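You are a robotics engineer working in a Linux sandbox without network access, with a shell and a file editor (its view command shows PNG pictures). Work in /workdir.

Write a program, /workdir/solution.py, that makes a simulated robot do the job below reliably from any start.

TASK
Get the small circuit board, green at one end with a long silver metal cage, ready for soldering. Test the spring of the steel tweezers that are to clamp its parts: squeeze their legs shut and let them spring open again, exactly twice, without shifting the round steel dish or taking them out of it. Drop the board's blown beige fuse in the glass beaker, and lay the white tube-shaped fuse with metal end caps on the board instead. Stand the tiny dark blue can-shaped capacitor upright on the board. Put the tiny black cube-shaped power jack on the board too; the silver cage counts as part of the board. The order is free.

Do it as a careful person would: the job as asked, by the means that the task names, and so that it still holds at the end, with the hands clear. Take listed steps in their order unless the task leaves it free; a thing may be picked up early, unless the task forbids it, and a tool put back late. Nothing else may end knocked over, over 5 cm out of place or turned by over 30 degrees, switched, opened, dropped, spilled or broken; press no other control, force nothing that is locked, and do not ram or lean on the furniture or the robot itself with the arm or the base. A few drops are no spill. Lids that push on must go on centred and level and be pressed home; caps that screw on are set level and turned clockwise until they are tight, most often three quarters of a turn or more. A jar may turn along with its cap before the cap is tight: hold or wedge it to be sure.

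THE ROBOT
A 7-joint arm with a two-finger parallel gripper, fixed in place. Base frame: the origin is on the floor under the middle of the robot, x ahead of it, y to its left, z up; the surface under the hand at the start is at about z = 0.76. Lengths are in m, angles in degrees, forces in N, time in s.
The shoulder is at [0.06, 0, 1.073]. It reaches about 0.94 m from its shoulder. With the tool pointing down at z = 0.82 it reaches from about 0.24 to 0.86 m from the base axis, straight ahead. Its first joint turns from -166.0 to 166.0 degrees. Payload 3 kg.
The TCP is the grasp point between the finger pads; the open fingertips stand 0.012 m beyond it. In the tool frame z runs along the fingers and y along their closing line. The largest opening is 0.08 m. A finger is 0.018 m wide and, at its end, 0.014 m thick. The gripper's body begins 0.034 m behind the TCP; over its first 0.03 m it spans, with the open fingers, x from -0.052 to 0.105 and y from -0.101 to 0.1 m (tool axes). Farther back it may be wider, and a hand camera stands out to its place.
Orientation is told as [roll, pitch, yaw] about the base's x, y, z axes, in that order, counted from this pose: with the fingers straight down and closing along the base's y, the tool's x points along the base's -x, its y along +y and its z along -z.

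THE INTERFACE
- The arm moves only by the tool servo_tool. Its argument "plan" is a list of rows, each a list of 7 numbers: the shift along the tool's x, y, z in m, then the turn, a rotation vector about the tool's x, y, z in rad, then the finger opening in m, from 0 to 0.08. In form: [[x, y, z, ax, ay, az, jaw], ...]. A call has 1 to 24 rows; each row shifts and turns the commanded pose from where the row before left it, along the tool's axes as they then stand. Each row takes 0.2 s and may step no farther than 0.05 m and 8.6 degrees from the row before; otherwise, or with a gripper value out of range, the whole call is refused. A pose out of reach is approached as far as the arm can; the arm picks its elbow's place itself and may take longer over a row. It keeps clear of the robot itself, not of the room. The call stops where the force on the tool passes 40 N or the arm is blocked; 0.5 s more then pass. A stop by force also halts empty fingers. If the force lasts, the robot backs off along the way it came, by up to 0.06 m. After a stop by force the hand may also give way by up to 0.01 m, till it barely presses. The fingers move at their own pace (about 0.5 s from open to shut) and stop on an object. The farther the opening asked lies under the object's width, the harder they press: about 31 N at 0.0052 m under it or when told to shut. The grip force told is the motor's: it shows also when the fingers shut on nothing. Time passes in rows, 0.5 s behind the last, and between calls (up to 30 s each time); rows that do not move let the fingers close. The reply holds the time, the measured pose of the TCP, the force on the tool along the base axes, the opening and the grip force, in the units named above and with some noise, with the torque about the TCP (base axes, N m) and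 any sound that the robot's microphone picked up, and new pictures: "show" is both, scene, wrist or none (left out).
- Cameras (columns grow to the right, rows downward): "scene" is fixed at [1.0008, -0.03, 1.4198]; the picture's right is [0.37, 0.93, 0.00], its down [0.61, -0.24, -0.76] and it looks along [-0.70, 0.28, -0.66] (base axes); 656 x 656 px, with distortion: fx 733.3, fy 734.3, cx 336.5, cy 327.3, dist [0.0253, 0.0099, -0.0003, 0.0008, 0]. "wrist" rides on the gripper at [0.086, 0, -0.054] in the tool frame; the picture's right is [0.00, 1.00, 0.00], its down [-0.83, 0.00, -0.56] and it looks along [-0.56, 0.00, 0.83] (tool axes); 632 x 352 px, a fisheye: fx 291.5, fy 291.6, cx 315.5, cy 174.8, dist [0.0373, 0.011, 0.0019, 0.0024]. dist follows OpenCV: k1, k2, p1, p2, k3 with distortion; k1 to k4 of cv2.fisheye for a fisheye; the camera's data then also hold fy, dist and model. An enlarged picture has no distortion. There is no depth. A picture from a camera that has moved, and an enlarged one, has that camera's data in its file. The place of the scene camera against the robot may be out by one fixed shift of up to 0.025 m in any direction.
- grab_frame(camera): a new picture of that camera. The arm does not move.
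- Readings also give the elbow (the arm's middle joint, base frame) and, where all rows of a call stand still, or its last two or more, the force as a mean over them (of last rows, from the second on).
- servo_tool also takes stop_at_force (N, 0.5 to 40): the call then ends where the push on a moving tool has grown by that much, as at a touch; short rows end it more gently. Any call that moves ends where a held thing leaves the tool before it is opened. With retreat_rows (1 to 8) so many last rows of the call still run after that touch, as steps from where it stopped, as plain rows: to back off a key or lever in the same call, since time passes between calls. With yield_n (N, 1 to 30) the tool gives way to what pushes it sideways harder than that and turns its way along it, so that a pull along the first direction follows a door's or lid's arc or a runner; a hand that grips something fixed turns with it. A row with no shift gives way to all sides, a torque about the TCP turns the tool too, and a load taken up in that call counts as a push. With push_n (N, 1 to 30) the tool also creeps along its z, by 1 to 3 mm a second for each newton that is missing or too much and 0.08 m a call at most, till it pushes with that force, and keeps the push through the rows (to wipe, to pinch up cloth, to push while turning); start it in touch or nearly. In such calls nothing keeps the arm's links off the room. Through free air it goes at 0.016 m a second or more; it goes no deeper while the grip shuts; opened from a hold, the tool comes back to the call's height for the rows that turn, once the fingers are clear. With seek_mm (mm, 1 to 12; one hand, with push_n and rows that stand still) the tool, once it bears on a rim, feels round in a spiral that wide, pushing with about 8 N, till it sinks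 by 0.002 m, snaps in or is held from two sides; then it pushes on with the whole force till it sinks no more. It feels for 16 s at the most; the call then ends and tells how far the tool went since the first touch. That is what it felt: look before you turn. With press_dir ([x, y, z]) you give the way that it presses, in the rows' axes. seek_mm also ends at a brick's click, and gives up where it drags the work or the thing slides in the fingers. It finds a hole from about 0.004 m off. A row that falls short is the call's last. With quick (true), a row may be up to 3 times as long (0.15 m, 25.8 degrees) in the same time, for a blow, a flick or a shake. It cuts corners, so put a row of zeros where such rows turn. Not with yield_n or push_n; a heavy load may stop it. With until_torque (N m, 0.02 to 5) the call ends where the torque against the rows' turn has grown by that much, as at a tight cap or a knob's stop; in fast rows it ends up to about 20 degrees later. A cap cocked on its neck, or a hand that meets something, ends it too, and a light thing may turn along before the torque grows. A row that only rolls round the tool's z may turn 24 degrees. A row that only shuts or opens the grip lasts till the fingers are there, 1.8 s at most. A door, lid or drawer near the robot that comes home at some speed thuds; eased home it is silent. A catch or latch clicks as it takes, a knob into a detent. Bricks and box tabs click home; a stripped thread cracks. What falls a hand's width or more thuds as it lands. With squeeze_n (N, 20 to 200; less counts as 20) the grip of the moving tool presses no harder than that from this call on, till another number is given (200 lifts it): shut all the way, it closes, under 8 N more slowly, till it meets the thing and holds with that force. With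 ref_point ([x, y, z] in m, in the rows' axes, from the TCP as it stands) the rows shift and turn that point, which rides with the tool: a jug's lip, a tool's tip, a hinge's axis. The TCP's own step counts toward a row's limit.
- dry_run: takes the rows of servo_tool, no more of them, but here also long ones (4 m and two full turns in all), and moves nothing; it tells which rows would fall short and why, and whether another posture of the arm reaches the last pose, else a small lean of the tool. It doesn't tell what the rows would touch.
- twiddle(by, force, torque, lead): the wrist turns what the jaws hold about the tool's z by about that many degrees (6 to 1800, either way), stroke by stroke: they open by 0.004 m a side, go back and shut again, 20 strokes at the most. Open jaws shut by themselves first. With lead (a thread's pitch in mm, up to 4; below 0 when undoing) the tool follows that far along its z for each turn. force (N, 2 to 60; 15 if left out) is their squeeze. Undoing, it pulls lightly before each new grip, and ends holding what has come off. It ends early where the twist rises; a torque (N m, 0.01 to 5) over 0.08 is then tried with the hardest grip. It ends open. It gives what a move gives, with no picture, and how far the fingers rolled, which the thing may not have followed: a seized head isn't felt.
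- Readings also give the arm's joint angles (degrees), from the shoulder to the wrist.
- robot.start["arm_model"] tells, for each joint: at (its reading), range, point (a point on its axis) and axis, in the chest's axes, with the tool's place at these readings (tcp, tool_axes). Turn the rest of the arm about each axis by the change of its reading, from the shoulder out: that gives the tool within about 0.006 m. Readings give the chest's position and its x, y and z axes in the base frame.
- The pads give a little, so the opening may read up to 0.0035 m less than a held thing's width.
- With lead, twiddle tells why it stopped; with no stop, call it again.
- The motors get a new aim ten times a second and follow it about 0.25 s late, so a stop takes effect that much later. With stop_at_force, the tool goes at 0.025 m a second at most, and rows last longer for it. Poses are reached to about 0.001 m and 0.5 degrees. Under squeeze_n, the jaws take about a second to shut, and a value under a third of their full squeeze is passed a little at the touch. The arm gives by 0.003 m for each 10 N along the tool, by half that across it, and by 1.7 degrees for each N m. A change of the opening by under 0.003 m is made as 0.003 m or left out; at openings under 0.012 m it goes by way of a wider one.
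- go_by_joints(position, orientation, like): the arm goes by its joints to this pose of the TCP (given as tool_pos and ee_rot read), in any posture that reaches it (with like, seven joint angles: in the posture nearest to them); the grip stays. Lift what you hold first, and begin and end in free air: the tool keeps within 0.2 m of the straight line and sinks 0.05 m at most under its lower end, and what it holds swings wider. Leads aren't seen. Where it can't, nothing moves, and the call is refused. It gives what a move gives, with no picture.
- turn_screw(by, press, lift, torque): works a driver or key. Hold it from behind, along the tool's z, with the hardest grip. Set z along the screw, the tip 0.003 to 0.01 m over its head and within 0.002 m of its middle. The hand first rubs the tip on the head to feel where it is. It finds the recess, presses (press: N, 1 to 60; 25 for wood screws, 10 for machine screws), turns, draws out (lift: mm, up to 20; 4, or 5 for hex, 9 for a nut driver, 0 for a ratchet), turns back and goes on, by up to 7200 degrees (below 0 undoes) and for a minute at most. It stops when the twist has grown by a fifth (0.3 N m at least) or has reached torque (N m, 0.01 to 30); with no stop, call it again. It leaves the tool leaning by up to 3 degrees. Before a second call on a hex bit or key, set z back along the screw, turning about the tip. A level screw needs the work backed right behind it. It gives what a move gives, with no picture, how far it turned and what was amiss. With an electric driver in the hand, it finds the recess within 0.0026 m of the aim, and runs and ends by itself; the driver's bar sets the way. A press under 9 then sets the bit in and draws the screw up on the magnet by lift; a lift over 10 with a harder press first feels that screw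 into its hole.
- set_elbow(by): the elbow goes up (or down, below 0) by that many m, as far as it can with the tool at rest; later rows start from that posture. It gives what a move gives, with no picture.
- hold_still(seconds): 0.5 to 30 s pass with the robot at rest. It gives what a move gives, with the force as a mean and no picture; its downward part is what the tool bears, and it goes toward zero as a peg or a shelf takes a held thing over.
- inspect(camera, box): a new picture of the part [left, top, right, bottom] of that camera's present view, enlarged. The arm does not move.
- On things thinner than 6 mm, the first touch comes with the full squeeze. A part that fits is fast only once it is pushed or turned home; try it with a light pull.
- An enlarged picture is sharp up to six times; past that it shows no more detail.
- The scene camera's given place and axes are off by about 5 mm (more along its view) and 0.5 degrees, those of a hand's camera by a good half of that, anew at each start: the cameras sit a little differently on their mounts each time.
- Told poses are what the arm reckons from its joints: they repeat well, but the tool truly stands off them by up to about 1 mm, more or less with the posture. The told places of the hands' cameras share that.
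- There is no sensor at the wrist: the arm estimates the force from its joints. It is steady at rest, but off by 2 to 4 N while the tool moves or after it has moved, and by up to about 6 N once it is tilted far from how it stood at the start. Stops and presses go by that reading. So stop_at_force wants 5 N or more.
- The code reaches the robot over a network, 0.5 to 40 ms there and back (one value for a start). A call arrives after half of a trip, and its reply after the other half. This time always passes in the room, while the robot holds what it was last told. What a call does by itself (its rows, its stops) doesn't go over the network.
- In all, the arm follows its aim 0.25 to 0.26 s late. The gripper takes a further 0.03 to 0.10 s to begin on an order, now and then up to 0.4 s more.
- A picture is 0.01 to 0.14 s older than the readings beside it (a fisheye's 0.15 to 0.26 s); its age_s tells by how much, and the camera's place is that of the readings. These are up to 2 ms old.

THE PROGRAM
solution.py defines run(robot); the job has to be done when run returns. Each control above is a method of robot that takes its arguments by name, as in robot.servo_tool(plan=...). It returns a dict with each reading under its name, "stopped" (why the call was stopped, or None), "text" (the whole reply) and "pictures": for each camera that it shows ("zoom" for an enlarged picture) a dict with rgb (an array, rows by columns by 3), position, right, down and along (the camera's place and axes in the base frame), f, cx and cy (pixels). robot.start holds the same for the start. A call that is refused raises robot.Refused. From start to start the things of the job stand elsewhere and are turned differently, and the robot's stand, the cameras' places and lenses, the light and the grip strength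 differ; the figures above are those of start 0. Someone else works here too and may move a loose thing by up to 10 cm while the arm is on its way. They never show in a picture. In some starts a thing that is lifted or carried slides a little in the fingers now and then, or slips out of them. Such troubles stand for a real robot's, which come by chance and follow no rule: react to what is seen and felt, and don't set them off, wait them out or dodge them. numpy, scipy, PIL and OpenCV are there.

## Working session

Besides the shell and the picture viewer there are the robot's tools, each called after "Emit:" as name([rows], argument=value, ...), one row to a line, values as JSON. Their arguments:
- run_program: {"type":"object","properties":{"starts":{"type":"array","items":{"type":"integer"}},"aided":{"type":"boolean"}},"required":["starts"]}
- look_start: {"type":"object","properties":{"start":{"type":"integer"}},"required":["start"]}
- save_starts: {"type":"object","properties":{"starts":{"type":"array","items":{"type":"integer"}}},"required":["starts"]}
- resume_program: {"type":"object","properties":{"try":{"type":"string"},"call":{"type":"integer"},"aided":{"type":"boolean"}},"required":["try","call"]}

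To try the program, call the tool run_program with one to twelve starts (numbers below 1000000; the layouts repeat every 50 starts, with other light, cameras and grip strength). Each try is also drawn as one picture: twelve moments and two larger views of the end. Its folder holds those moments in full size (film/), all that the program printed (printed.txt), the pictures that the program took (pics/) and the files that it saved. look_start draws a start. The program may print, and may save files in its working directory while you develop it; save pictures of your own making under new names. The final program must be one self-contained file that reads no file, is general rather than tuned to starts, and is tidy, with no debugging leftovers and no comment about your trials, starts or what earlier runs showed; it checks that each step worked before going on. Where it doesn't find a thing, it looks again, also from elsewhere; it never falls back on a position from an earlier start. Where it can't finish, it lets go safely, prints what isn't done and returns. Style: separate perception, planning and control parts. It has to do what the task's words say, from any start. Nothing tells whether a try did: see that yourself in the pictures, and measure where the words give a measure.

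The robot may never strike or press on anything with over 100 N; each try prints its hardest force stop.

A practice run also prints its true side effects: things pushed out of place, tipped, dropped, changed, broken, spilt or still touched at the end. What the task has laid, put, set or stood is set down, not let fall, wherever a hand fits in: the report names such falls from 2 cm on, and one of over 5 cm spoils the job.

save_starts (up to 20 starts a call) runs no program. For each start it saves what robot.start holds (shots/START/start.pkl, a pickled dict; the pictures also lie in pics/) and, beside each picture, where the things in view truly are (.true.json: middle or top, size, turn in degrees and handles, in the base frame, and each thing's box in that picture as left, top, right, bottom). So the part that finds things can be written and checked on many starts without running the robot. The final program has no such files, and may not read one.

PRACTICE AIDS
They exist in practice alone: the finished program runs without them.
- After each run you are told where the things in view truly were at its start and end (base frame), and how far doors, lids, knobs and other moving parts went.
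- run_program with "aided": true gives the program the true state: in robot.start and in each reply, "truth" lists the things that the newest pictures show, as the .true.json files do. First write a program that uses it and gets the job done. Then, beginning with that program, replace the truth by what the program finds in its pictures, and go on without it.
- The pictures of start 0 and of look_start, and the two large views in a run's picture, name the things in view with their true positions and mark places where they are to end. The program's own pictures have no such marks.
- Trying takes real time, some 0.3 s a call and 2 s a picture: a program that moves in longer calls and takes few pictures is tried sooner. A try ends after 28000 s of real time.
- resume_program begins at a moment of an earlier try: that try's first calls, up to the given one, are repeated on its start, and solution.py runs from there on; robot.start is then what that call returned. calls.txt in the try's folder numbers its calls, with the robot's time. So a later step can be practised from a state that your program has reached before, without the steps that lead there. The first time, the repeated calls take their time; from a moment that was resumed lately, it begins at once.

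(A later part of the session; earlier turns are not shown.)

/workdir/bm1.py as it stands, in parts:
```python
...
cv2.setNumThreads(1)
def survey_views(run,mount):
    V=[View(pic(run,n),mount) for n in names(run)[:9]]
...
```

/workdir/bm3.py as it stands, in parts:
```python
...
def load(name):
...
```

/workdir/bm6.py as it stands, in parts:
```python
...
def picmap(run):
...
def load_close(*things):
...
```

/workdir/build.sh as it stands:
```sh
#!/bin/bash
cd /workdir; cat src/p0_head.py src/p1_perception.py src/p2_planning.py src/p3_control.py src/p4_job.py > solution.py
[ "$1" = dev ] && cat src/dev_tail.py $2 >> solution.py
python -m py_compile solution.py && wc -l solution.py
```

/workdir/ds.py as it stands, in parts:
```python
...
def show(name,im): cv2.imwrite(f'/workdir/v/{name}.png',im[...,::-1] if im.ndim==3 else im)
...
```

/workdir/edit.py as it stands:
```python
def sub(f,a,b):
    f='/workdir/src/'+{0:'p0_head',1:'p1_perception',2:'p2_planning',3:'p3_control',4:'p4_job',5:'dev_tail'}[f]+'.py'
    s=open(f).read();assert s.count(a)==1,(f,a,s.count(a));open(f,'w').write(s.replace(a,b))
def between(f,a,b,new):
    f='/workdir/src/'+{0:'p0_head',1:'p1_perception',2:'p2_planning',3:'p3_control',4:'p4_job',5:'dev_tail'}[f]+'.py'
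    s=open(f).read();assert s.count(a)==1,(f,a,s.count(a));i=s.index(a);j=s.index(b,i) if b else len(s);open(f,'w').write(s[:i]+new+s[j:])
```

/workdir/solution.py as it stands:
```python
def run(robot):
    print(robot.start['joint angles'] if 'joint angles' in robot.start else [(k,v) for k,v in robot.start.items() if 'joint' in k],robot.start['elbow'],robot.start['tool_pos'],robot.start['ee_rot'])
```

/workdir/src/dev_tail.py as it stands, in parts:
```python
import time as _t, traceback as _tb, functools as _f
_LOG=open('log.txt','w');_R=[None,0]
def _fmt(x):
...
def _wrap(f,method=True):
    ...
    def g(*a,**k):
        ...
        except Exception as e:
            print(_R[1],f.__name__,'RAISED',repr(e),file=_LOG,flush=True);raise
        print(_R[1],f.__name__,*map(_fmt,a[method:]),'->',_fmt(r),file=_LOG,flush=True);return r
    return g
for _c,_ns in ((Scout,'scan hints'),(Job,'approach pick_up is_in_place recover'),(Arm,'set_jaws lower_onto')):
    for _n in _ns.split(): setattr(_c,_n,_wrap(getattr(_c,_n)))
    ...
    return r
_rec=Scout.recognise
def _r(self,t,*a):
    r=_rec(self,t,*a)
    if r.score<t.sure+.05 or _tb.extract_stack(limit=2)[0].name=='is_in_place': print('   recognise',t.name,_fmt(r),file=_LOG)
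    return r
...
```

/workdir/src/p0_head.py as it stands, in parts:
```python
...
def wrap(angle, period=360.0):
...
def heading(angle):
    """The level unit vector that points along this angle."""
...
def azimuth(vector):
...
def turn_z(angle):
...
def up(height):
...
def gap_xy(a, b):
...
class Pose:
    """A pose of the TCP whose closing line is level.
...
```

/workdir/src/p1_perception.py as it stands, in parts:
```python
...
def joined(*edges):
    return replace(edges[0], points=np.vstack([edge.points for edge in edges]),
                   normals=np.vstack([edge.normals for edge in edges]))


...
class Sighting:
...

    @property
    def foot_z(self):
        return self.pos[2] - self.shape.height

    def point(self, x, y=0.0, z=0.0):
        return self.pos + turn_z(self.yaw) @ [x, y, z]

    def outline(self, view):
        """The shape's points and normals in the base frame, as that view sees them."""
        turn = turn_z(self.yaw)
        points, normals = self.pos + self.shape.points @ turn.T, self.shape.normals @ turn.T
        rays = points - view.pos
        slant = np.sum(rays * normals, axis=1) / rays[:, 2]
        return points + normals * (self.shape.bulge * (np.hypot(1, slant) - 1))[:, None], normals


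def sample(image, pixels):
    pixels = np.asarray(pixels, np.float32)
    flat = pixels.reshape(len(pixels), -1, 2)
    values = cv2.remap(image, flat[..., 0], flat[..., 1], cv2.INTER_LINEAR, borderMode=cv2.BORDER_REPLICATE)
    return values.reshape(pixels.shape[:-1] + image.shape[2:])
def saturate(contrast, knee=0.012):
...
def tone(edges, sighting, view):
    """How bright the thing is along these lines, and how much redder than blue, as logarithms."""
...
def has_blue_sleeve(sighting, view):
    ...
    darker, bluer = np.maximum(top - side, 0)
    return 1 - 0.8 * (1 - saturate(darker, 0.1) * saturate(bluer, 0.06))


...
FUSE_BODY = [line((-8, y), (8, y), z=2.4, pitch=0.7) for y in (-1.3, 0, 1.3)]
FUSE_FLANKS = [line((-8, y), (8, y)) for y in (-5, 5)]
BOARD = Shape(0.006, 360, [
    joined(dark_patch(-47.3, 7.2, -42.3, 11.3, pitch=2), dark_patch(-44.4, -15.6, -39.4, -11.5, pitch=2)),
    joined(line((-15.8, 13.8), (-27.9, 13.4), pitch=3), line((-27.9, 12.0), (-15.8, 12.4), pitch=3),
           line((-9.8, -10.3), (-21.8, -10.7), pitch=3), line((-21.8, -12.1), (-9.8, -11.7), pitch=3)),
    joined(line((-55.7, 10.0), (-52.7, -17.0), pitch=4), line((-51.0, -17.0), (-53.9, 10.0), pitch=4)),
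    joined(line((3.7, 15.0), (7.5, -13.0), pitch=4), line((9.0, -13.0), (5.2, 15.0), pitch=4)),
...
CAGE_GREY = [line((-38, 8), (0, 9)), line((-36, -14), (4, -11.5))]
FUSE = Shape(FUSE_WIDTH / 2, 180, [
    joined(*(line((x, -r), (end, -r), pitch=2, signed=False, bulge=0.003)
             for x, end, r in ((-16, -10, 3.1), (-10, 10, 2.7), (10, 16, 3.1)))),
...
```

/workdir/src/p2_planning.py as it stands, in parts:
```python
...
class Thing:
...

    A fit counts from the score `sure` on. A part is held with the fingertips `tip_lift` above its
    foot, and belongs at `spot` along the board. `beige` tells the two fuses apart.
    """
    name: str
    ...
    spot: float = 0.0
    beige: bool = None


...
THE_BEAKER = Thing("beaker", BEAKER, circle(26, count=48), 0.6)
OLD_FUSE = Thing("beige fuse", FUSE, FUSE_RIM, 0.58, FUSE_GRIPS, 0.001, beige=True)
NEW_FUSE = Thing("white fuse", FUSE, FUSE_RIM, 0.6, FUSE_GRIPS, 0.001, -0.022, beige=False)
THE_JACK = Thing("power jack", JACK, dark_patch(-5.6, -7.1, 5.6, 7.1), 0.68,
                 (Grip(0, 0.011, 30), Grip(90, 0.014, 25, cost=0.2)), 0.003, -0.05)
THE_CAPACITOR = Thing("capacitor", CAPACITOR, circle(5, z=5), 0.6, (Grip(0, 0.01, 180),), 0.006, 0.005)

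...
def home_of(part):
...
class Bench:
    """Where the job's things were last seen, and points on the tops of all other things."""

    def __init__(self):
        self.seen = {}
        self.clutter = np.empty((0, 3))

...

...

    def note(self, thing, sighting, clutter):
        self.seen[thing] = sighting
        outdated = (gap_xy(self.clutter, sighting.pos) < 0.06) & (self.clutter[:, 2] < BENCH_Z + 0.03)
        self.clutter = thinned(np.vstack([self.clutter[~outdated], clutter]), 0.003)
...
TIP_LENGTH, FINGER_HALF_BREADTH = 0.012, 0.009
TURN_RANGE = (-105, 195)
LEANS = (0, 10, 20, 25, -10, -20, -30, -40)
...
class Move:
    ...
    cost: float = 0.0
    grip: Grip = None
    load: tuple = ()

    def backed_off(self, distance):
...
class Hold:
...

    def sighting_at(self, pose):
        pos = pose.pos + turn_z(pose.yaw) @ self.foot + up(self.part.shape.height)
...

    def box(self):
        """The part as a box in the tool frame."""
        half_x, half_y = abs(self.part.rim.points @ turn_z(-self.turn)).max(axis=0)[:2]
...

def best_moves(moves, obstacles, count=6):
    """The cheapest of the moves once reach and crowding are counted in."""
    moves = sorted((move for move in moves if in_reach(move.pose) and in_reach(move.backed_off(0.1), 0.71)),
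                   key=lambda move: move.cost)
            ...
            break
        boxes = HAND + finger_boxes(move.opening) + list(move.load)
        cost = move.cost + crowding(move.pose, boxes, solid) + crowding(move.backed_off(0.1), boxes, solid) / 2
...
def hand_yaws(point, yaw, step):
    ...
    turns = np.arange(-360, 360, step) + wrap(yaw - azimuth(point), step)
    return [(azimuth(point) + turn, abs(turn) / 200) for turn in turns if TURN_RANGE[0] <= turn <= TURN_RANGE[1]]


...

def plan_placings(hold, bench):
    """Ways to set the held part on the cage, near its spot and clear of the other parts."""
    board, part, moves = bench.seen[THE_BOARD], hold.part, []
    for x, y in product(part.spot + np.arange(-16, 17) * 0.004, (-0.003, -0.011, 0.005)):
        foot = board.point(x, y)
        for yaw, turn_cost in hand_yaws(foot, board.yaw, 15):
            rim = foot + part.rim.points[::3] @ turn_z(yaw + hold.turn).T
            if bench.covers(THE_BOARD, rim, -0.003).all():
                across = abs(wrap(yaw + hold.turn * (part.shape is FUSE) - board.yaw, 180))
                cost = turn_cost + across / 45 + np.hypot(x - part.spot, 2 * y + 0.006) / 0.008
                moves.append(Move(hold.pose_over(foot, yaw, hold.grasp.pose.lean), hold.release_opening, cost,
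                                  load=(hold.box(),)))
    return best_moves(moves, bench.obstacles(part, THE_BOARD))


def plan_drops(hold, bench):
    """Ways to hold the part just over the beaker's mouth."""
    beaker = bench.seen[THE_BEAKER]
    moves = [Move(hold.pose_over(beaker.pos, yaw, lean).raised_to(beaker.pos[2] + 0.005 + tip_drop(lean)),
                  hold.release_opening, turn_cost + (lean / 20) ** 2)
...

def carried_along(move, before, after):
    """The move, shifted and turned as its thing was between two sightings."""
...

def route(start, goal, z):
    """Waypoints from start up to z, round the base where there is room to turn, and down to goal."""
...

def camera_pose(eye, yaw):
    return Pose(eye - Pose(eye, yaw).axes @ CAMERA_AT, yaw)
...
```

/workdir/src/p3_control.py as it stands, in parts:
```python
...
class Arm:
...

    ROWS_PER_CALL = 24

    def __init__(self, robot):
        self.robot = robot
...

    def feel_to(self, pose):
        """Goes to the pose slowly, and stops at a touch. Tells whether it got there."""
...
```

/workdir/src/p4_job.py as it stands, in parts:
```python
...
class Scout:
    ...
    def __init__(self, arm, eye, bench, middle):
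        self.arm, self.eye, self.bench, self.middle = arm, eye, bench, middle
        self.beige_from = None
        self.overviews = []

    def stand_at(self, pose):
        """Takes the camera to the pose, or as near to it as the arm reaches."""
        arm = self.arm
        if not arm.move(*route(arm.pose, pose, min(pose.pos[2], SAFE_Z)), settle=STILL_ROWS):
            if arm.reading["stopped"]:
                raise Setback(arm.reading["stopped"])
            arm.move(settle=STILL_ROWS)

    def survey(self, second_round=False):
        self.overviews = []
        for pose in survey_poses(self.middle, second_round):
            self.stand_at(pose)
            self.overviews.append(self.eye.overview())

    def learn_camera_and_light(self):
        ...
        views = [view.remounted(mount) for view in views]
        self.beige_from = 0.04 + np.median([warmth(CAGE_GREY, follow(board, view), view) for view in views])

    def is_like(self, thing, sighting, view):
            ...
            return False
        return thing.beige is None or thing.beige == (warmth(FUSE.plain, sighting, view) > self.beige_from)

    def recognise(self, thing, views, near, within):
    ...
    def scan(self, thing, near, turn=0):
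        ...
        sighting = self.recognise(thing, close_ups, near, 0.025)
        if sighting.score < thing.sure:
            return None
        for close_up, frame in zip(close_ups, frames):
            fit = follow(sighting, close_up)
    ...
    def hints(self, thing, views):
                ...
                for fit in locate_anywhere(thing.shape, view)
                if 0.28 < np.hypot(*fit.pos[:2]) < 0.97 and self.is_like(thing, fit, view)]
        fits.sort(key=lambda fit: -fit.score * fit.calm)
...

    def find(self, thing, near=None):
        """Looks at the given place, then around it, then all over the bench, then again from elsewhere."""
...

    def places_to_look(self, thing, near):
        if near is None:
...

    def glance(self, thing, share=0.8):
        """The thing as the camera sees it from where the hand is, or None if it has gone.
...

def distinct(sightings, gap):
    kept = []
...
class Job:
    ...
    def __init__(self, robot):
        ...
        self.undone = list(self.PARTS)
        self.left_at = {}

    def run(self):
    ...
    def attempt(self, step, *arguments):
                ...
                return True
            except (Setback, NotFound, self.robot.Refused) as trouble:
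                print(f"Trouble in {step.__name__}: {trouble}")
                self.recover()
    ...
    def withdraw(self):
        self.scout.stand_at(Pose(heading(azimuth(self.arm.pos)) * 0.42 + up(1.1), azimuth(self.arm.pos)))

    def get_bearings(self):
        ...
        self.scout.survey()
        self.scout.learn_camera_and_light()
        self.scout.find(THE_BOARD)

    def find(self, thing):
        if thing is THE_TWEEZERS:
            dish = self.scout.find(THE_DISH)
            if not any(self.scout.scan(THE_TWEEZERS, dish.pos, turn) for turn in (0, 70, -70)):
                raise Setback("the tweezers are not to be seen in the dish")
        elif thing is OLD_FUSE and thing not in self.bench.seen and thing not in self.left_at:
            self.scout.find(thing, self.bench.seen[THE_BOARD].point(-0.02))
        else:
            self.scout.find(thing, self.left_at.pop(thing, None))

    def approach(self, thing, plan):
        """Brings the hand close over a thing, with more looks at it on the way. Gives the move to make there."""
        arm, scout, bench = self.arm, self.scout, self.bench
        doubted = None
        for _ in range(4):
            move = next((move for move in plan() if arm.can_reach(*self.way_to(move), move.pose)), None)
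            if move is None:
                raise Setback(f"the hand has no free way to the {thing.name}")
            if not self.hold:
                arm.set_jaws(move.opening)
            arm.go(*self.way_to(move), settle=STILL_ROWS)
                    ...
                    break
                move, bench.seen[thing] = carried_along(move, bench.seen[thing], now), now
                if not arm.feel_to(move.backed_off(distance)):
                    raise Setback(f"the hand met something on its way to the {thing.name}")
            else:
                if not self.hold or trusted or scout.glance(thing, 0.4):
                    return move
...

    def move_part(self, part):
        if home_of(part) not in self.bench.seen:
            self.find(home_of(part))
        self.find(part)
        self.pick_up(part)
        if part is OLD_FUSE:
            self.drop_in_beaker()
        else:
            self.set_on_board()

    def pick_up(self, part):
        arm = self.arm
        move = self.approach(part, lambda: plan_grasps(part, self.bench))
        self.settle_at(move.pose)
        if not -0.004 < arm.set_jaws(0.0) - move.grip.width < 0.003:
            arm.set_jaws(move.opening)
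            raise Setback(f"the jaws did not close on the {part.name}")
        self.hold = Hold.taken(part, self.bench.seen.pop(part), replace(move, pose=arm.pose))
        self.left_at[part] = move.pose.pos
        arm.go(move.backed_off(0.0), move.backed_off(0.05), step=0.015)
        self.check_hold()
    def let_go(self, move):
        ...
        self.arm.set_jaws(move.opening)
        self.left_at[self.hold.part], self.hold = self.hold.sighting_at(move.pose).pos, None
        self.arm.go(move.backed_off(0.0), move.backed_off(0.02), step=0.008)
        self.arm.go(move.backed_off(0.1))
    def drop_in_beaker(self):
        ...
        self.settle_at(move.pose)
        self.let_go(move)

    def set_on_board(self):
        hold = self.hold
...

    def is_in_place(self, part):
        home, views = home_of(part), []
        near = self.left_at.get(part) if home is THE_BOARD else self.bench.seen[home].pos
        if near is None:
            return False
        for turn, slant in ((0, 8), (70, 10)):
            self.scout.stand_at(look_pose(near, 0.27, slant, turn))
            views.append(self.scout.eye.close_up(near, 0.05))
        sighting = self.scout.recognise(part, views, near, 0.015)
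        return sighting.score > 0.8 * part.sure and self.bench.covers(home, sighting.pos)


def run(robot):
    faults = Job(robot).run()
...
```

View /workdir/v/a.png

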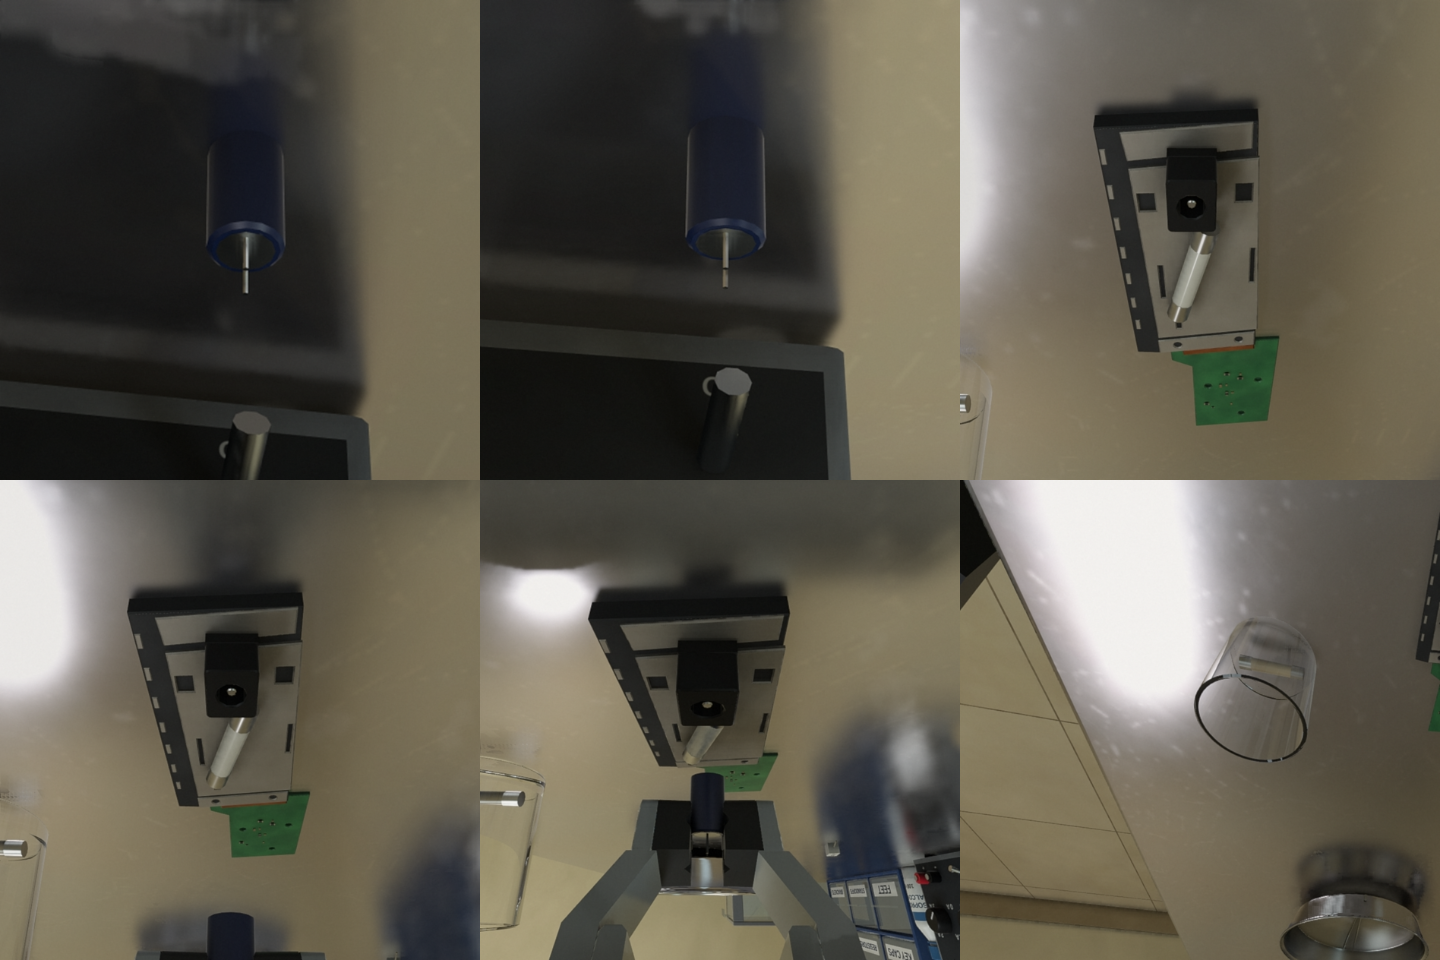

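```bash
cd /workdir; python - <<'E'
import re,glob,numpy as np
A=[]
for f in sorted(glob.glob('runs/01*/log.txt')+glob.glob('runs/009*/log.txt')):
    L=open(f).read().split('\n');prev=''
    for l in L:
        if ' approach ' in l: prev=l
        m=re.search(r'lower_onto .* -> (\S+)',l)
        if m and 'board' in prev: A.append((float(m[1]),f))
print(len(A),sorted(A)[:3],sorted(A)[-5:])
E
grep -l -i -E "slip|slid" runs/*/printed.txt runs/*/log.txt 2>/dev/null; grep -h -E "LOST|MOVED" runs/00[1-7]*/printed.txt | cut -c1-160 | head; ls runs | cut -d_ -f1 | uniq -c | tr '\n' ' '
```

```text
58 [(0.0016, 'runs/014_start62/log.txt'), (0.0021, 'runs/014_start55/log.txt'), (0.0022, 'runs/009_start15/log.txt')] [(0.0045, 'runs/014_start55/log.txt'), (0.0045, 'runs/014_start59/log.txt'), (0.005, 'runs/014_start57/log.txt'), (0.0052, 'runs/011_start2/log.txt'), (0.0083, 'runs/014_start67/log.txt')]
runs/004_start0/printed.txt
    MOVED beige ceramic fuse [0.387 0.419 0.769] -> [0.387 0.419 0.789] yaw -45.0 tilt 0 rel tool [-0.  0. 10.]
    MOVED beige ceramic fuse [0.387 0.419 0.789] -> [0.387 0.419 0.85 ] yaw -45.0 tilt 1 rel tool [-0. -0. 10.]
    MOVED beige ceramic fuse [0.387 0.419 0.85 ] -> [0.291 0.254 0.85 ] yaw -45.0 tilt 1 rel tool [-1.  0. 10.]
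    MOVED beige ceramic fuse [0.291 0.254 0.85 ] -> [0.291 0.255 0.805] yaw -45.0 tilt 1 rel tool [-1. -0. 10.]
    MOVED beige ceramic fuse [0.291 0.255 0.805] -> [0.291 0.254 0.772] yaw -45.0 tilt 0 rel tool [-0.  0. 98.]
    MOVED white ceramic fuse [0.721 0.307 0.763] -> [0.721 0.307 0.784] yaw 120.0 tilt 0 rel tool [0. 0. 9.]
    MOVED white ceramic fuse [0.721 0.307 0.784] -> [0.721 0.306 0.849] yaw 120.0 tilt 0 rel tool [ 0. -0. 10.]
    MOVED white ceramic fuse [0.721 0.306 0.849] -> [0.384 0.421 0.851] yaw 135.0 tilt 0 rel tool [ 0. -1.  9.]
    MOVED white ceramic fuse [0.384 0.421 0.851] -> [0.385 0.421 0.778] yaw 135.0 tilt 0 rel tool [-0. -1. 10.]
    MOVED white ceramic fuse [0.385 0.421 0.778] -> [0.384 0.421 0.769] yaw 135.0 tilt 0 rel tool [0. 0. 9.]
      1 002       1 003       1 004       6 005       8 006       6 007       2 008       2 009       1 010       6 011       1 012       1 013      12 014 
```

```bash
cd /workdir; for r in 014_start55 014_start59 014_start57 011_start2; do echo $r; grep -E "approach|lower_onto|set_jaws 0.0000" runs/$r/log.txt | grep -B4 -E "lower_onto.*-> 0.00(4|5)" | cut -c1-130; done; grep -i -E "slip|slid" runs/004_start0/printed.txt | head -3 | cut -c1-200
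```

```text
014_start55
201 approach power jack . -> M([0.4341 0.2617 0.7767] yaw 79 lean -20 open 0.0290 cost 1.77 90)
202 lower_onto P([0.4341 0.2617 0.7767] 79 -20) -> -0.0005
203 set_jaws 0.0000 -> 0.0135
212 approach board . -> M([0.411  0.3911 0.7822] yaw -45 lean -20 open 0.0240 cost 0.44 )
213 lower_onto P([0.411  0.3911 0.7792] -45 -20) -> 0.0045
014_start59
166 approach white fuse . -> M([0.7127 0.377  0.7747] yaw 38 lean 20 open 0.0348 cost 4.11 90)
167 lower_onto P([0.7127 0.377  0.7747] 38 20) -> 0.0002
168 set_jaws 0.0000 -> 0.0048
176 approach board . -> M([0.3407 0.461  0.7809] yaw 135 lean 20 open 0.0163 cost 0.41 )
177 lower_onto P([0.3407 0.461  0.7779] 135 20) -> 0.0045
014_start57
166 approach white fuse . -> M([ 0.7132 -0.2635  0.774 ] yaw -45 lean 10 open 0.0245 cost 1.17 90)
167 lower_onto P([ 0.7132 -0.2635  0.774 ] -45 10) -> -0.0000
168 set_jaws 0.0000 -> 0.0050
177 approach board . -> M([0.5249 0.046  0.78  ] yaw 75 lean 10 open 0.0163 cost 1.29 )
178 lower_onto P([0.5249 0.046  0.777 ] 75 10) -> 0.0050
011_start2
302 approach white fuse . -> M([0.7734 0.1736 0.774 ] yaw -74 lean 10 open 0.0225 cost 0.89 90)
303 lower_onto P([0.7734 0.1736 0.774 ] -74 10) -> -0.0000
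304 set_jaws 0.0000 -> 0.0048
313 approach board . -> M([0.5676 0.105  0.78  ] yaw 90 lean 10 open 0.0163 cost 0.40 )
314 lower_onto P([0.5676 0.105  0.777 ] 90 10) -> 0.0052
brush slider [0.549 0.547 0.771] None None None
```

```bash
cd /workdir; grep -n -A6 -E "plan_placings H\((white|capa)" runs/014_start69/log.txt | cut -c1-130 | grep -v plan_ | head -24; grep -B3 -A3 "!! stopped.*40\|passed" runs/014_start67/log.txt | cut -c1-260 | head; python - <<'E'
from bm6 import *
run='014_start69';pm=picmap(run);K=[k for k in pm if 170<=k<=180 or 260<=k<=270];print(K)
show('a',tile([cv2.resize(pic(run,pm[k])['rgb'],(360,360)) for k in K[:8]],4))
E
```

```text
54-   follow S([0.3665 0.3964 0.766 ] yaw 315.0 sc 1.00) d [-0.4 -0. ]
55-   follow S([0.3662 0.3965 0.766 ] yaw 315.0 sc 0.99) d [-0.3  0.1]
56-   follow S([0.373  0.3903 0.766 ] yaw 315.2 sc 0.49) d [ 6.8 -6.2]
57-192 scan board [0.3662 0.3965 0.766 ] 0 -> S([0.3667 0.3963 0.766 ] yaw 315.0 sc 1.00)
59-   follow S([0.3667 0.3962 0.766 ] yaw 315.0 sc 1.00) d [-0. -0.]
60-   follow S([0.3666 0.3962 0.766 ] yaw 315.0 sc 0.99) d [-0.1  0. ]
61-198 approach board . -> M([0.3489 0.4097 0.7795] yaw 135 lean 0 open 0.0163 cost 0.43 )
62-199 lower_onto P([0.3489 0.4097 0.7765] 135 0) -> 0.0026
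63-200 set_jaws 0.0163 -> 0.0158
64-202 hints power jack [., .] -> [[0.4392 0.135  0.771 ], [ 0.618  -0.0257  0.771 ]]
--
93-   follow S([0.3663 0.3968 0.766 ] yaw 315.0 sc 0.88) d [-0.   0.1]
94-   follow S([0.3664 0.3966 0.766 ] yaw 315.0 sc 0.89) d [ 0.1 -0.2]
95-   follow S([0.3725 0.4051 0.766 ] yaw 318.7 sc 0.42) d [6.  8.5]
96-282 scan board [0.3664 0.3966 0.766 ] 0 -> S([0.3668 0.3966 0.766 ] yaw 315.0 sc 0.90)
98-   follow S([0.3666 0.3966 0.766 ] yaw 315.0 sc 0.90) d [-0.3 -0. ]
99-   follow S([0.3664 0.3968 0.766 ] yaw 315.0 sc 0.88) d [-0.1  0.2]
100-288 approach board . -> M([0.3679 0.3911 0.7842] yaw 135 lean 0 open 0.0200 cost 0.44 )
101-289 servo_tool !! stopped in row 7: the force on the tool changed by as much as was asked; the commanded pose now lies on the 
102-289 lower_onto P([0.3679 0.3911 0.7812] 135 0) -> 0.0027
103-291 set_jaws 0.0200 -> 0.0198
   follow S([0.3485 0.1123 0.771 ] yaw 117.9 sc 0.80) d [ 0.1 -0.2]
203 approach power jack . -> M([0.3485 0.1123 0.775 ] yaw 28 lean 0 open 0.0252 cost 0.05 0)
204 lower_onto P([0.3485 0.1123 0.775 ] 28 0) -> 0.0001
205 servo_tool !! stopped in row 1: the force on the tool passed its limit at 40 N (the readings are from after the stop); the commanded pose is now the measured one [0.3484, 0.1127, 0.7754] 0.0103 []
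205 set_jaws 0.0000 -> 0.0103
206 pick_up power jack -> None
206 plan_placings H(power jack [-0.      0.     -0.0154]) . -> [M([0.2765 0.455  0.7814] yaw 135 lean -0 open 0.0210 cost 0.38 ), M([0.2765 0.455  0.7814] yaw -45 lean -0 open 0.0210 cost 0.52 )]
[175, 177, 179, 265, 267, 269]
```

View /workdir/v/a.png

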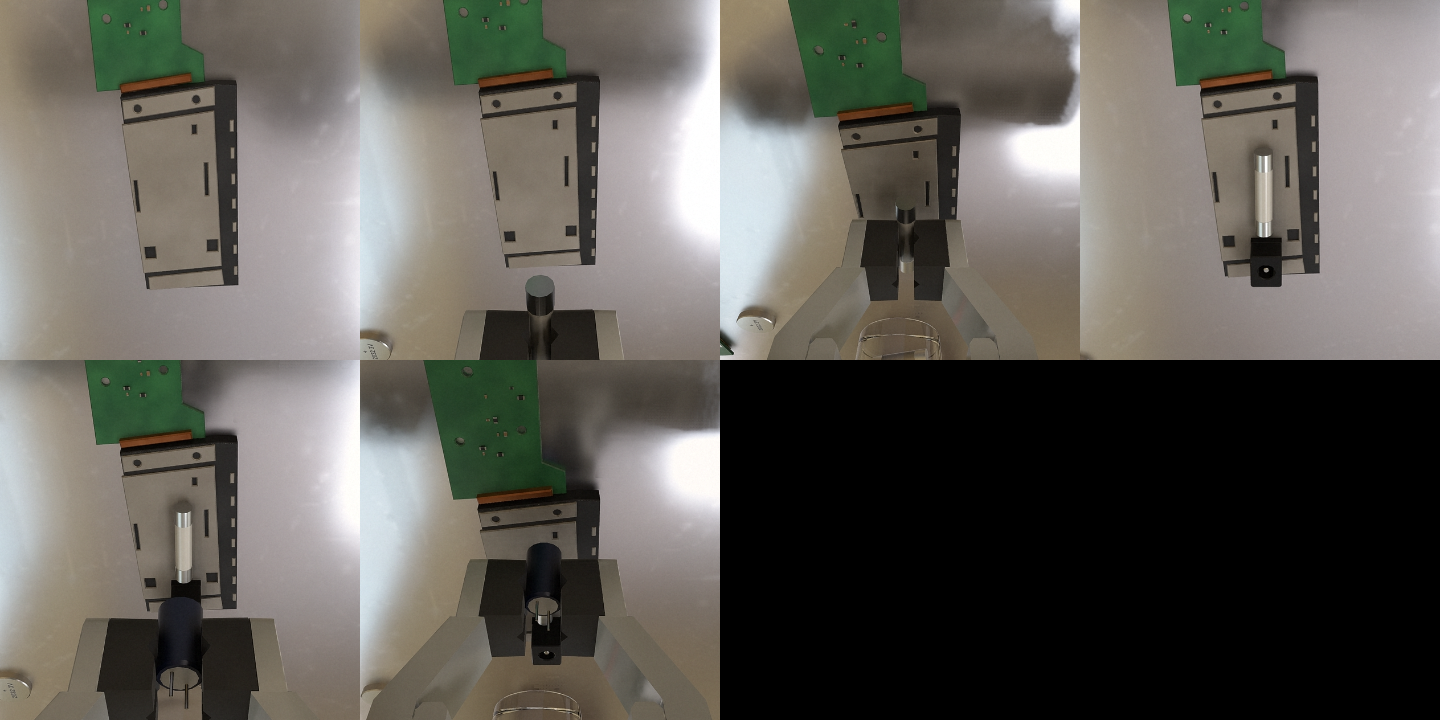

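```bash
cd /workdir; grep -r -i -l "hardest" runs/014_start67 | head; python - <<'E'
import pickle,numpy as np
s=pickle.load(open('/workdir/shots/0/start.pkl','rb'));print(s.keys());print(s['arm_model'] if len(str(s['arm_model']))<1500 else str(s['arm_model'])[:1500])
E
```

```text
dict_keys(['stopped', 'text', 'clock', 'tool_pos', 'ee_rot', 'wrist_force', 'moment', 'opening', 'grasp_force', 'joint angles', 'elbow', 'chest position', 'chest axes', 'pictures', 'arm_model'])
{'at': [49.49, -20.15, 0.77, 131.17, 0.29, 68.99, 50.11], 'range': [[-164.0, 164.0], [-99.0, 99.0], [-164.0, 164.0], [6.0, 174.0], [-164.0, 164.0], [-33.0, 179.0], [-209.0, 119.0]], 'point': [[0.06, 0.0, 0.0], [0.06, 0.0, 0.0], [-0.0107, -0.0828, 0.2967], [0.0387, -0.0232, 0.3251], [0.2872, 0.2749, 0.2643], [0.2872, 0.2749, 0.2643], [0.3437, 0.3424, 0.1573]], 'axis': [[0.0, 0.0, 1.0], [-0.7603, 0.6495, 0.0], [-0.2238, -0.2619, 0.9388], [-0.7685, 0.6398, -0.0047], [0.5986, 0.7163, -0.3587], [-0.7673, 0.6412, 0.0001], [-0.0002, -0.0001, -1.0]], 'slides': [False, False, False, False, False, False, False], 'tcp': [0.3436, 0.3424, 0.0573], 'tool_axes': [[-1.0, -0.0001, 0.0002], [-0.0001, 1.0, -0.0001], [-0.0002, -0.0001, -1.0]]}
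```

```bash
cd /workdir; cp -r src src_v1; python - <<'E'
from edit import *
# ---- planning
sub(2,'''    foot, and belongs at `spot` along the board. `beige` tells the two fuses apart.
''','''    foot, and belongs at `spot` along the board. The two fuses are told apart by their `warmth`,
    which is the range of how much redder they are than the cage.
''')
sub(2,"    beige: bool = None\n","    warmth: tuple = None\n")
sub(2,"0.001, beige=True)","0.001, warmth=(0.04, 0.6))")
sub(2,"-0.022, beige=False)","-0.022, warmth=(-0.35, 0.04))")
sub(2,"0.003, -0.05)","0.003, -0.051)")
sub(2,"0.006, 0.005)","0.006, 0.006)")
sub(2,'''    """Where the job's things were last seen, and points on the tops of all other things."""

    def __init__(self):
        self.seen = {}
''','''    """Where the job's things are known or supposed to be, and points on the tops of all other things."""

    def __init__(self):
        self.seen = {}
        self.supposed = {}
''')
sub(2,'''    def note(self, thing, sighting, clutter):
        self.seen[thing] = sighting
''','''    def doubt(self, thing):
        if thing in self.seen:
            self.supposed[thing] = self.seen.pop(thing).pos

    def note(self, thing, sighting, clutter):
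        self.seen[thing] = sighting
''')
sub(2,"TURN_RANGE = (-105, 195)","TURN_RANGE = (-100, 190)")
sub(2,"    grip: Grip = None\n    load: tuple = ()\n","    grip: Grip = None\n")
between(2,'''
    def box(self):''','''

def best_moves''','')
sub(2," + list(move.load)","")
sub(2,'''    return [(azimuth(point) + turn, abs(turn) / 200) for turn in turns if TURN_RANGE[0] <= turn <= TURN_RANGE[1]]
''','''    room = np.minimum(turns - TURN_RANGE[0], TURN_RANGE[1] - turns)
    costs = abs(turns) / 200 + np.maximum(20 - room, 0) / 20
    return list(zip(azimuth(point) + turns[room >= 0], costs[room >= 0]))
''')
between(2,"def plan_placings","def plan_drops",'''def plan_placings(hold, bench):
    """Ways to set the held part on the cage, near its spot and clear of the other parts."""
    board, part, moves = bench.seen[THE_BOARD], hold.part, []
    obstacles = bench.obstacles(part, THE_BOARD)
    neighbours = cKDTree(obstacles[obstacles[:, 2] > CAGE_Z + 0.002, :2])
    for x, y in product(part.spot + np.arange(-16, 17) * 0.004, (-0.003, -0.011, 0.005)):
        foot = board.point(x, y)
        for yaw, turn_cost in hand_yaws(foot, board.yaw, 15):
            rim = foot + part.rim.points[::2] @ turn_z(yaw + hold.turn).T
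            gap = neighbours.query(rim[:, :2])[0].min()
            if gap > 0.003 and bench.covers(THE_BOARD, rim, -0.003).all():
                across = abs(wrap(yaw + hold.turn * (part.shape is FUSE) - board.yaw, 180))
                cost = turn_cost + across / 30 + np.hypot(x - part.spot, 2 * y + 0.006) / 0.008
                moves.append(Move(hold.pose_over(foot, yaw, hold.grasp.pose.lean), hold.release_opening,
                                  cost + max(0.006 - gap, 0) * 1000))
    return best_moves(moves, obstacles)


''')
between(2,"def carried_along","def route",'''def carried_along(placed, before, after):
    """A pose or a sighting, shifted and turned as a thing was between two sightings."""
    turn = after.yaw - before.yaw
    return replace(placed, pos=after.pos + turn_z(turn) @ (placed.pos - before.pos), yaw=placed.yaw + turn)


''')
sub(2,'''def camera_pose(eye, yaw):''','''def rest_pose(angle):
    return Pose(0.48 * heading(angle) + up(1.13), angle)


def camera_pose(eye, yaw):''')
# ---- control
sub(3,'''    ROWS_PER_CALL = 24
''','''    ROWS_PER_CALL = 24
    REST_JOINTS = (-20.0, 0.0, 131.0, 0.0, 69.0, 0.0)
''')
sub(3,'''    def feel_to(self, pose):''','''    @property
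    def is_twisted(self):
        """Whether the elbow has wandered far from over the line between shoulder and hand."""
        return abs(self.reading["joint angles"][2]) > 45

    def rest(self):
        """Goes from free air to the rest pose, and there into a posture with room in every joint."""
        goal = rest_pose(azimuth(self.pos))
        waypoints = route(self.pose, goal, SAFE_Z)
        if not self.move(*waypoints):
            self.reading = self.robot.set_elbow(by=0.3)
            self._take_measured_pose()
            self.move(*route(self.pose, goal, SAFE_Z))
        if self.is_twisted and self.pos[2] > SAFE_Z:
            self.reading = self.robot.go_by_joints(position=goal.pos.tolist(), orientation=[0.0, 0.0, goal.yaw],
                                                   like=[goal.yaw, *self.REST_JOINTS])
            self.pose = goal
            self._take_measured_pose()

    def feel_to(self, pose):''')
sub(3,'''        waypoints = route(self.pose, goal, SAFE_Z)
        if not self.move(*waypoints):''','''        if not self.move(*route(self.pose, goal, SAFE_Z)):''')
# ---- job
sub(4,"        self.beige_from = None\n","        self.cage_warmth = 0.0\n")
between(4,'''        arm = self.arm
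        if not arm.move(*route(arm.pose, pose, min''','''    def survey''','''        arm = self.arm
        if arm.is_twisted:
            arm.rest()
        if not arm.move(*route(arm.pose, pose, min(pose.pos[2], SAFE_Z)), settle=STILL_ROWS):
            if arm.reading["stopped"]:
                raise Setback(arm.reading["stopped"])
            arm.rest()
            arm.move(*route(arm.pose, pose, SAFE_Z))
            arm.move(settle=STILL_ROWS)

''')
sub(4,"self.beige_from = 0.04 + np.median([warmth(CAGE_GREY, follow(board, view), view) for view in views])","self.cage_warmth = np.median([tone(CAGE_GREY, follow(board, view), view)[1] for view in views])")
sub(4,'''        return thing.beige is None or thing.beige == (warmth(FUSE.plain, sighting, view) > self.beige_from)
''','''        if thing.shape is not FUSE:
            return True
        brightness, warmth = tone(FUSE_BODY, sighting, view)
        if self.bench.covers(THE_BOARD, sighting.pos) and brightness < tone(FUSE_FLANKS, sighting, view)[0] + 0.12:
            return False
        return thing.warmth[0] < warmth - self.cage_warmth < thing.warmth[1]
''')
sub(4,'''        if sighting.score < thing.sure:
            return None
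        for close_up''','''        if sighting.score < thing.sure or gap_xy(frames[0].pos, frames[-1].pos) < 0.01:
            return None
        for close_up''')
sub(4,'''                if 0.28 < np.hypot(*fit.pos[:2]) < 0.97 and self.is_like(thing, fit, view)]''','''                if 0.28 < np.hypot(*fit.pos[:2]) < 0.97 and abs(azimuth(fit.pos) - self.middle) < 70
                and self.is_like(thing, fit, view)]''')
between(4,"    def find(self, thing, near=None):","    def places_to_look",'''    def find(self, thing):
        """Looks where the thing should be, then around there, then all over the bench, then from elsewhere."""
        self.bench.doubt(thing)
        for place, turn in self.places_to_look(thing, self.bench.supposed.get(thing)):
            sighting = self.scan(thing, place, turn)
            if sighting:
                return sighting
        raise NotFound(f"the {thing.name} is nowhere to be seen")

''')
between(4,"    def glance(","def distinct",'''    def view_of(self, thing):
        sighting = self.bench.seen[thing]
        middle = sighting.point(-0.02 * (thing is THE_BOARD))
        return self.eye.close_up(middle, min(sighting.shape.radius + 0.025, 0.06))

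    def glance(self, thing):
        """The thing as the camera sees it from where the hand is, or None if it has gone."""
        before = self.bench.seen[thing]
        now = follow(before, self.view_of(thing))
        if thing is THE_TWEEZERS:
            # Their long edges do not tell the place along them.
            now = replace(now, pos=now.point((before.pos - now.pos) @ heading(now.yaw)))
        if now.score < 0.8 * thing.sure or abs(now.yaw - before.yaw) > 12 or gap_xy(now.pos, before.pos) > 0.005:
            return None
        return now

    def is_still_there(self, thing):
        """Whether the thing keeps its place, by as much of it as the fingers leave in sight."""
        return refine(self.bench.seen[thing], self.view_of(thing)).score > 0.45 * thing.sure

    def inspect(self, part, near):
        """The part as two views from close above show it around a point, or None."""
        views = []
        for turn, slant in ((0, 8), (70, 10)) if self.bench.covers(THE_BEAKER, near) else ((0, 18), (70, 18)):
            self.stand_at(look_pose(near, 0.27, slant, turn))
            views.append(self.eye.close_up(near, 0.05))
        sighting = self.recognise(part, views, near, 0.015)
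        return sighting if sighting.score > 0.9 * part.sure else None


''')
sub(4,"        self.left_at = {}\n","")
sub(4,'''            except (Setback, NotFound, self.robot.Refused) as trouble:
''','''            except Exception as trouble:
''')
sub(4,'''        self.scout.stand_at(Pose(heading(azimuth(self.arm.pos)) * 0.42 + up(1.1), azimuth(self.arm.pos)))
''','''        self.scout.stand_at(rest_pose(azimuth(self.arm.pos)))
''')
sub(4,'''        self.scout.learn_camera_and_light()
        self.scout.find(THE_BOARD)
''','''        self.scout.learn_camera_and_light()
''')
between(4,"    def find(self, thing):\n        if thing is THE_TWEEZERS","    def approach",'''    def find(self, thing):
        if thing is THE_BOARD:
            self.find_board()
        elif thing is THE_TWEEZERS:
            dish = self.scout.find(THE_DISH)
            if not any(self.scout.scan(THE_TWEEZERS, dish.pos, turn) for turn in (0, 70, -70)):
                raise Setback("the tweezers are not to be seen in the dish")
        else:
            self.scout.find(thing)

    def find_board(self):
        """Finds the board. The parts on it are taken to have gone where it has."""
        seen = self.bench.seen
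        before = seen.get(THE_BOARD)
        riders = [part for part in self.PARTS if part in seen and self.bench.covers(THE_BOARD, seen[part].pos)]
        after = self.scout.find(THE_BOARD)
        for part in riders:
            seen[part] = carried_along(seen[part], before, after)

''')
sub(4,'''        for _ in range(4):
            move = next(''','''        for _ in range(4):
            if arm.is_twisted:
                arm.rest()
            move = next(''')
sub(4,'''                move, bench.seen[thing] = carried_along(move, bench.seen[thing], now), now
''','''                move = replace(move, pose=carried_along(move.pose, bench.seen[thing], now))
                bench.seen[thing] = now
''')
sub(4,"scout.glance(thing, 0.4)","scout.is_still_there(thing)")
between(4,"    def move_part(self, part):","    def pick_up",'''    def move_part(self, part):
        bench, home = self.bench, home_of(part)
        if part is OLD_FUSE and part not in bench.seen:
            self.find(THE_BOARD)
            bench.supposed.setdefault(part, bench.seen[THE_BOARD].point(-0.02))
        if home not in bench.seen:
            self.find(home)
        self.find(part)
        if bench.covers(home, bench.seen[part].pos):
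            return
        self.pick_up(part)
        if part is OLD_FUSE:
            self.drop_in_beaker()
        else:
            self.set_on_board()
        if not self.is_in_place(part):
            raise Setback(f"the {part.name} is not to be seen where it was let go")

''')
sub(4,'''        self.hold = Hold.taken(part, self.bench.seen.pop(part), replace(move, pose=arm.pose))
        self.left_at[part] = move.pose.pos
''','''        self.hold = Hold.taken(part, self.bench.seen[part], replace(move, pose=arm.pose))
        self.bench.doubt(part)
''')
sub(4,'''        self.left_at[self.hold.part], self.hold = self.hold.sighting_at(move.pose).pos, None
''','''        self.bench.supposed[self.hold.part], self.hold = self.hold.foot_at(move.pose), None
''')
sub(4,'''        self.let_go(move)
        self.bench.seen[hold.part] = hold.sighting_at(move.pose)
''','''        self.let_go(move)
''')
between(2,"    def sighting_at","\n\ndef best_moves",'''    def foot_at(self, pose):
        return pose.pos + turn_z(pose.yaw) @ self.foot
''')
between(4,"    def is_in_place","def run(robot)",'''    def is_in_place(self, part):
        bench, home = self.bench, home_of(part)
        bench.doubt(part)
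        near = bench.supposed.get(part) if home is THE_BOARD else bench.seen[home].pos
        sighting = None if near is None else self.scout.inspect(part, near)
        if sighting:
            bench.seen[part] = sighting
        return sighting is not None and bench.covers(home, sighting.pos)


''')
sub(5,"(Job,'approach pick_up is_in_place recover'),(Arm,'set_jaws lower_onto')","(Job,'approach pick_up is_in_place recover'),(Arm,'set_jaws lower_onto rest')")
sub(5,"_tb.extract_stack(limit=2)[0].name=='is_in_place'","_tb.extract_stack(limit=2)[0].name=='inspect'")
sub(5,"            return r\n        return f\n","            if 'joint angles' in r and n!='dry_run': print(_R[1],n,np.round(r['tool_pos'],2),np.round(r['joint angles']).astype(int).tolist(),file=_J,flush=True)\n            return r\n        return f\n")
sub(5,"_LOG=open('log.txt','w');","_LOG=open('log.txt','w');_J=open('joints.txt','w');")
sub(5,"print(_R[1],f.__name__,'RAISED',repr(e),","print(_R[1],f.__name__,'RAISED',repr(e),'' if isinstance(e,(Setback,NotFound)) else _tb.format_exc(),")
sub(5,"_rec=Scout.recognise","""_ref=refine
def refine(s,v):
    r=_ref(s,v)
    if s.shape in (BOARD,BEAKER) and _tb.extract_stack(limit=2)[0].name=='is_still_there': print('   follow',_fmt(r),'d',np.round((r.pos-s.pos)[:2]*1e3,1),file=_LOG)
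    return r
_rec=Scout.recognise""")
E
./build.sh dev; grep -n "left_at\|warmth(\|\.plain" src/*.py
cat > bm7.py <<'E'
from bm6 import *
import collections;np.set_printoptions(precision=2,suppress=True,linewidth=170)
def one(name):
    F=collections.defaultdict(list);rng=np.random.default_rng(0)
    for run,kind,name,x,v in load_close(name):
        if run=='014_start62' and name=='capacitor' or run=='014_start64' and x.pos[2]>.768 and kind!='check' and name=='white fuse': continue
        r=refine(x,v)
        L=locate(x.shape,v,x.pos+np.r_[rng.uniform(-.008,.008,2),0],.025,x.foot_z)
        ok=bool(L) and gap_xy(L[0].pos,r.pos)<(.002 if name!='tweezers' else .02)
        F[kind].append((r.score,ok or r.score<.5))
    return name,{k:(len(a),np.sort(np.array(a)[:,0])[[0,1,2,3,len(a)//2]],'miss',int(sum(not b[1] for b in a))) for k,a in F.items()}
with Pool(2) as p:
    for n,d in p.map(one,sys.argv[1].split(','),1):
        for k in d: print(n,k,*d[k])
E
time python bm7.py "capacitor,white fuse,beige fuse,power jack,tweezers,dish,beaker,board"
```

```text
1546 solution.py
capacitor scan 88 [0.87 0.89 0.89 0.9  0.94] miss 0
capacitor glance0 17 [0.44 0.89 0.9  0.9  0.93] miss 0
capacitor glance1 17 [0.5  0.86 0.87 0.87 0.89] miss 0
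capacitor check 32 [0.19 0.2  0.23 0.49 0.86] miss 0
white fuse scan 80 [0.56 0.57 0.65 0.65 0.81] miss 1
white fuse glance0 18 [0.64 0.67 0.72 0.76 0.88] miss 0
white fuse glance1 18 [0.22 0.67 0.72 0.73 0.87] miss 1
white fuse check 38 [0.75 0.76 0.76 0.77 0.83] miss 0
beige fuse scan 72 [0.65 0.68 0.68 0.68 0.76] miss 2
beige fuse glance0 18 [0.73 0.74 0.77 0.78 0.81] miss 1
beige fuse glance1 18 [0.72 0.73 0.76 0.76 0.78] miss 1
beige fuse check 38 [0.73 0.76 0.76 0.77 0.87] miss 0
power jack scan 72 [0.89 0.9  0.91 0.91 0.99] miss 0
power jack glance0 18 [0.79 0.83 0.84 0.85 0.91] miss 0
power jack glance1 18 [0.7  0.75 0.75 0.76 0.81] miss 0
power jack check 38 [0.89 0.93 0.94 0.95 0.98] miss 0
tweezers scan 72 [0.64 0.67 0.69 0.69 0.79] miss 0
tweezers glance0 18 [0.77 0.84 0.84 0.84 0.86] miss 0
tweezers glance1 18 [0.82 0.85 0.85 0.85 0.87] miss 0
dish scan 72 [0.77 0.78 0.78 0.82 0.91] miss 0
beaker scan 148 [0.77 0.78 0.78 0.78 0.91] miss 0
beaker glance0 18 [0.65 0.67 0.68 0.69 0.72] miss 0
beaker glance1 18 [0.59 0.59 0.6  0.62 0.68] miss 0
beaker glance2 18 [0.49 0.5  0.5  0.5  0.56] miss 0
board scan 156 [0.68 0.71 0.72 0.72 0.97] miss 0
board glance0 53 [0.26 0.31 0.85 0.86 0.98] miss 0
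board glance1 53 [0.69 0.74 0.79 0.8  0.94] miss 0
board glance2 53 [0.33 0.35 0.36 0.39 0.65] miss 2
real	2m56.596s
user	4m47.026s
sys	0m9.000s
```

```bash
cd /workdir; python - <<'E'
from edit import *
sub(4,"else ((0, 18), (70, 18))","else ((0, 20), (70, 20))")
sub(1,"saturate(darker, 0.1)","saturate(darker, 0.07)")
E
./build.sh dev
```

```text
1546 solution.py
```

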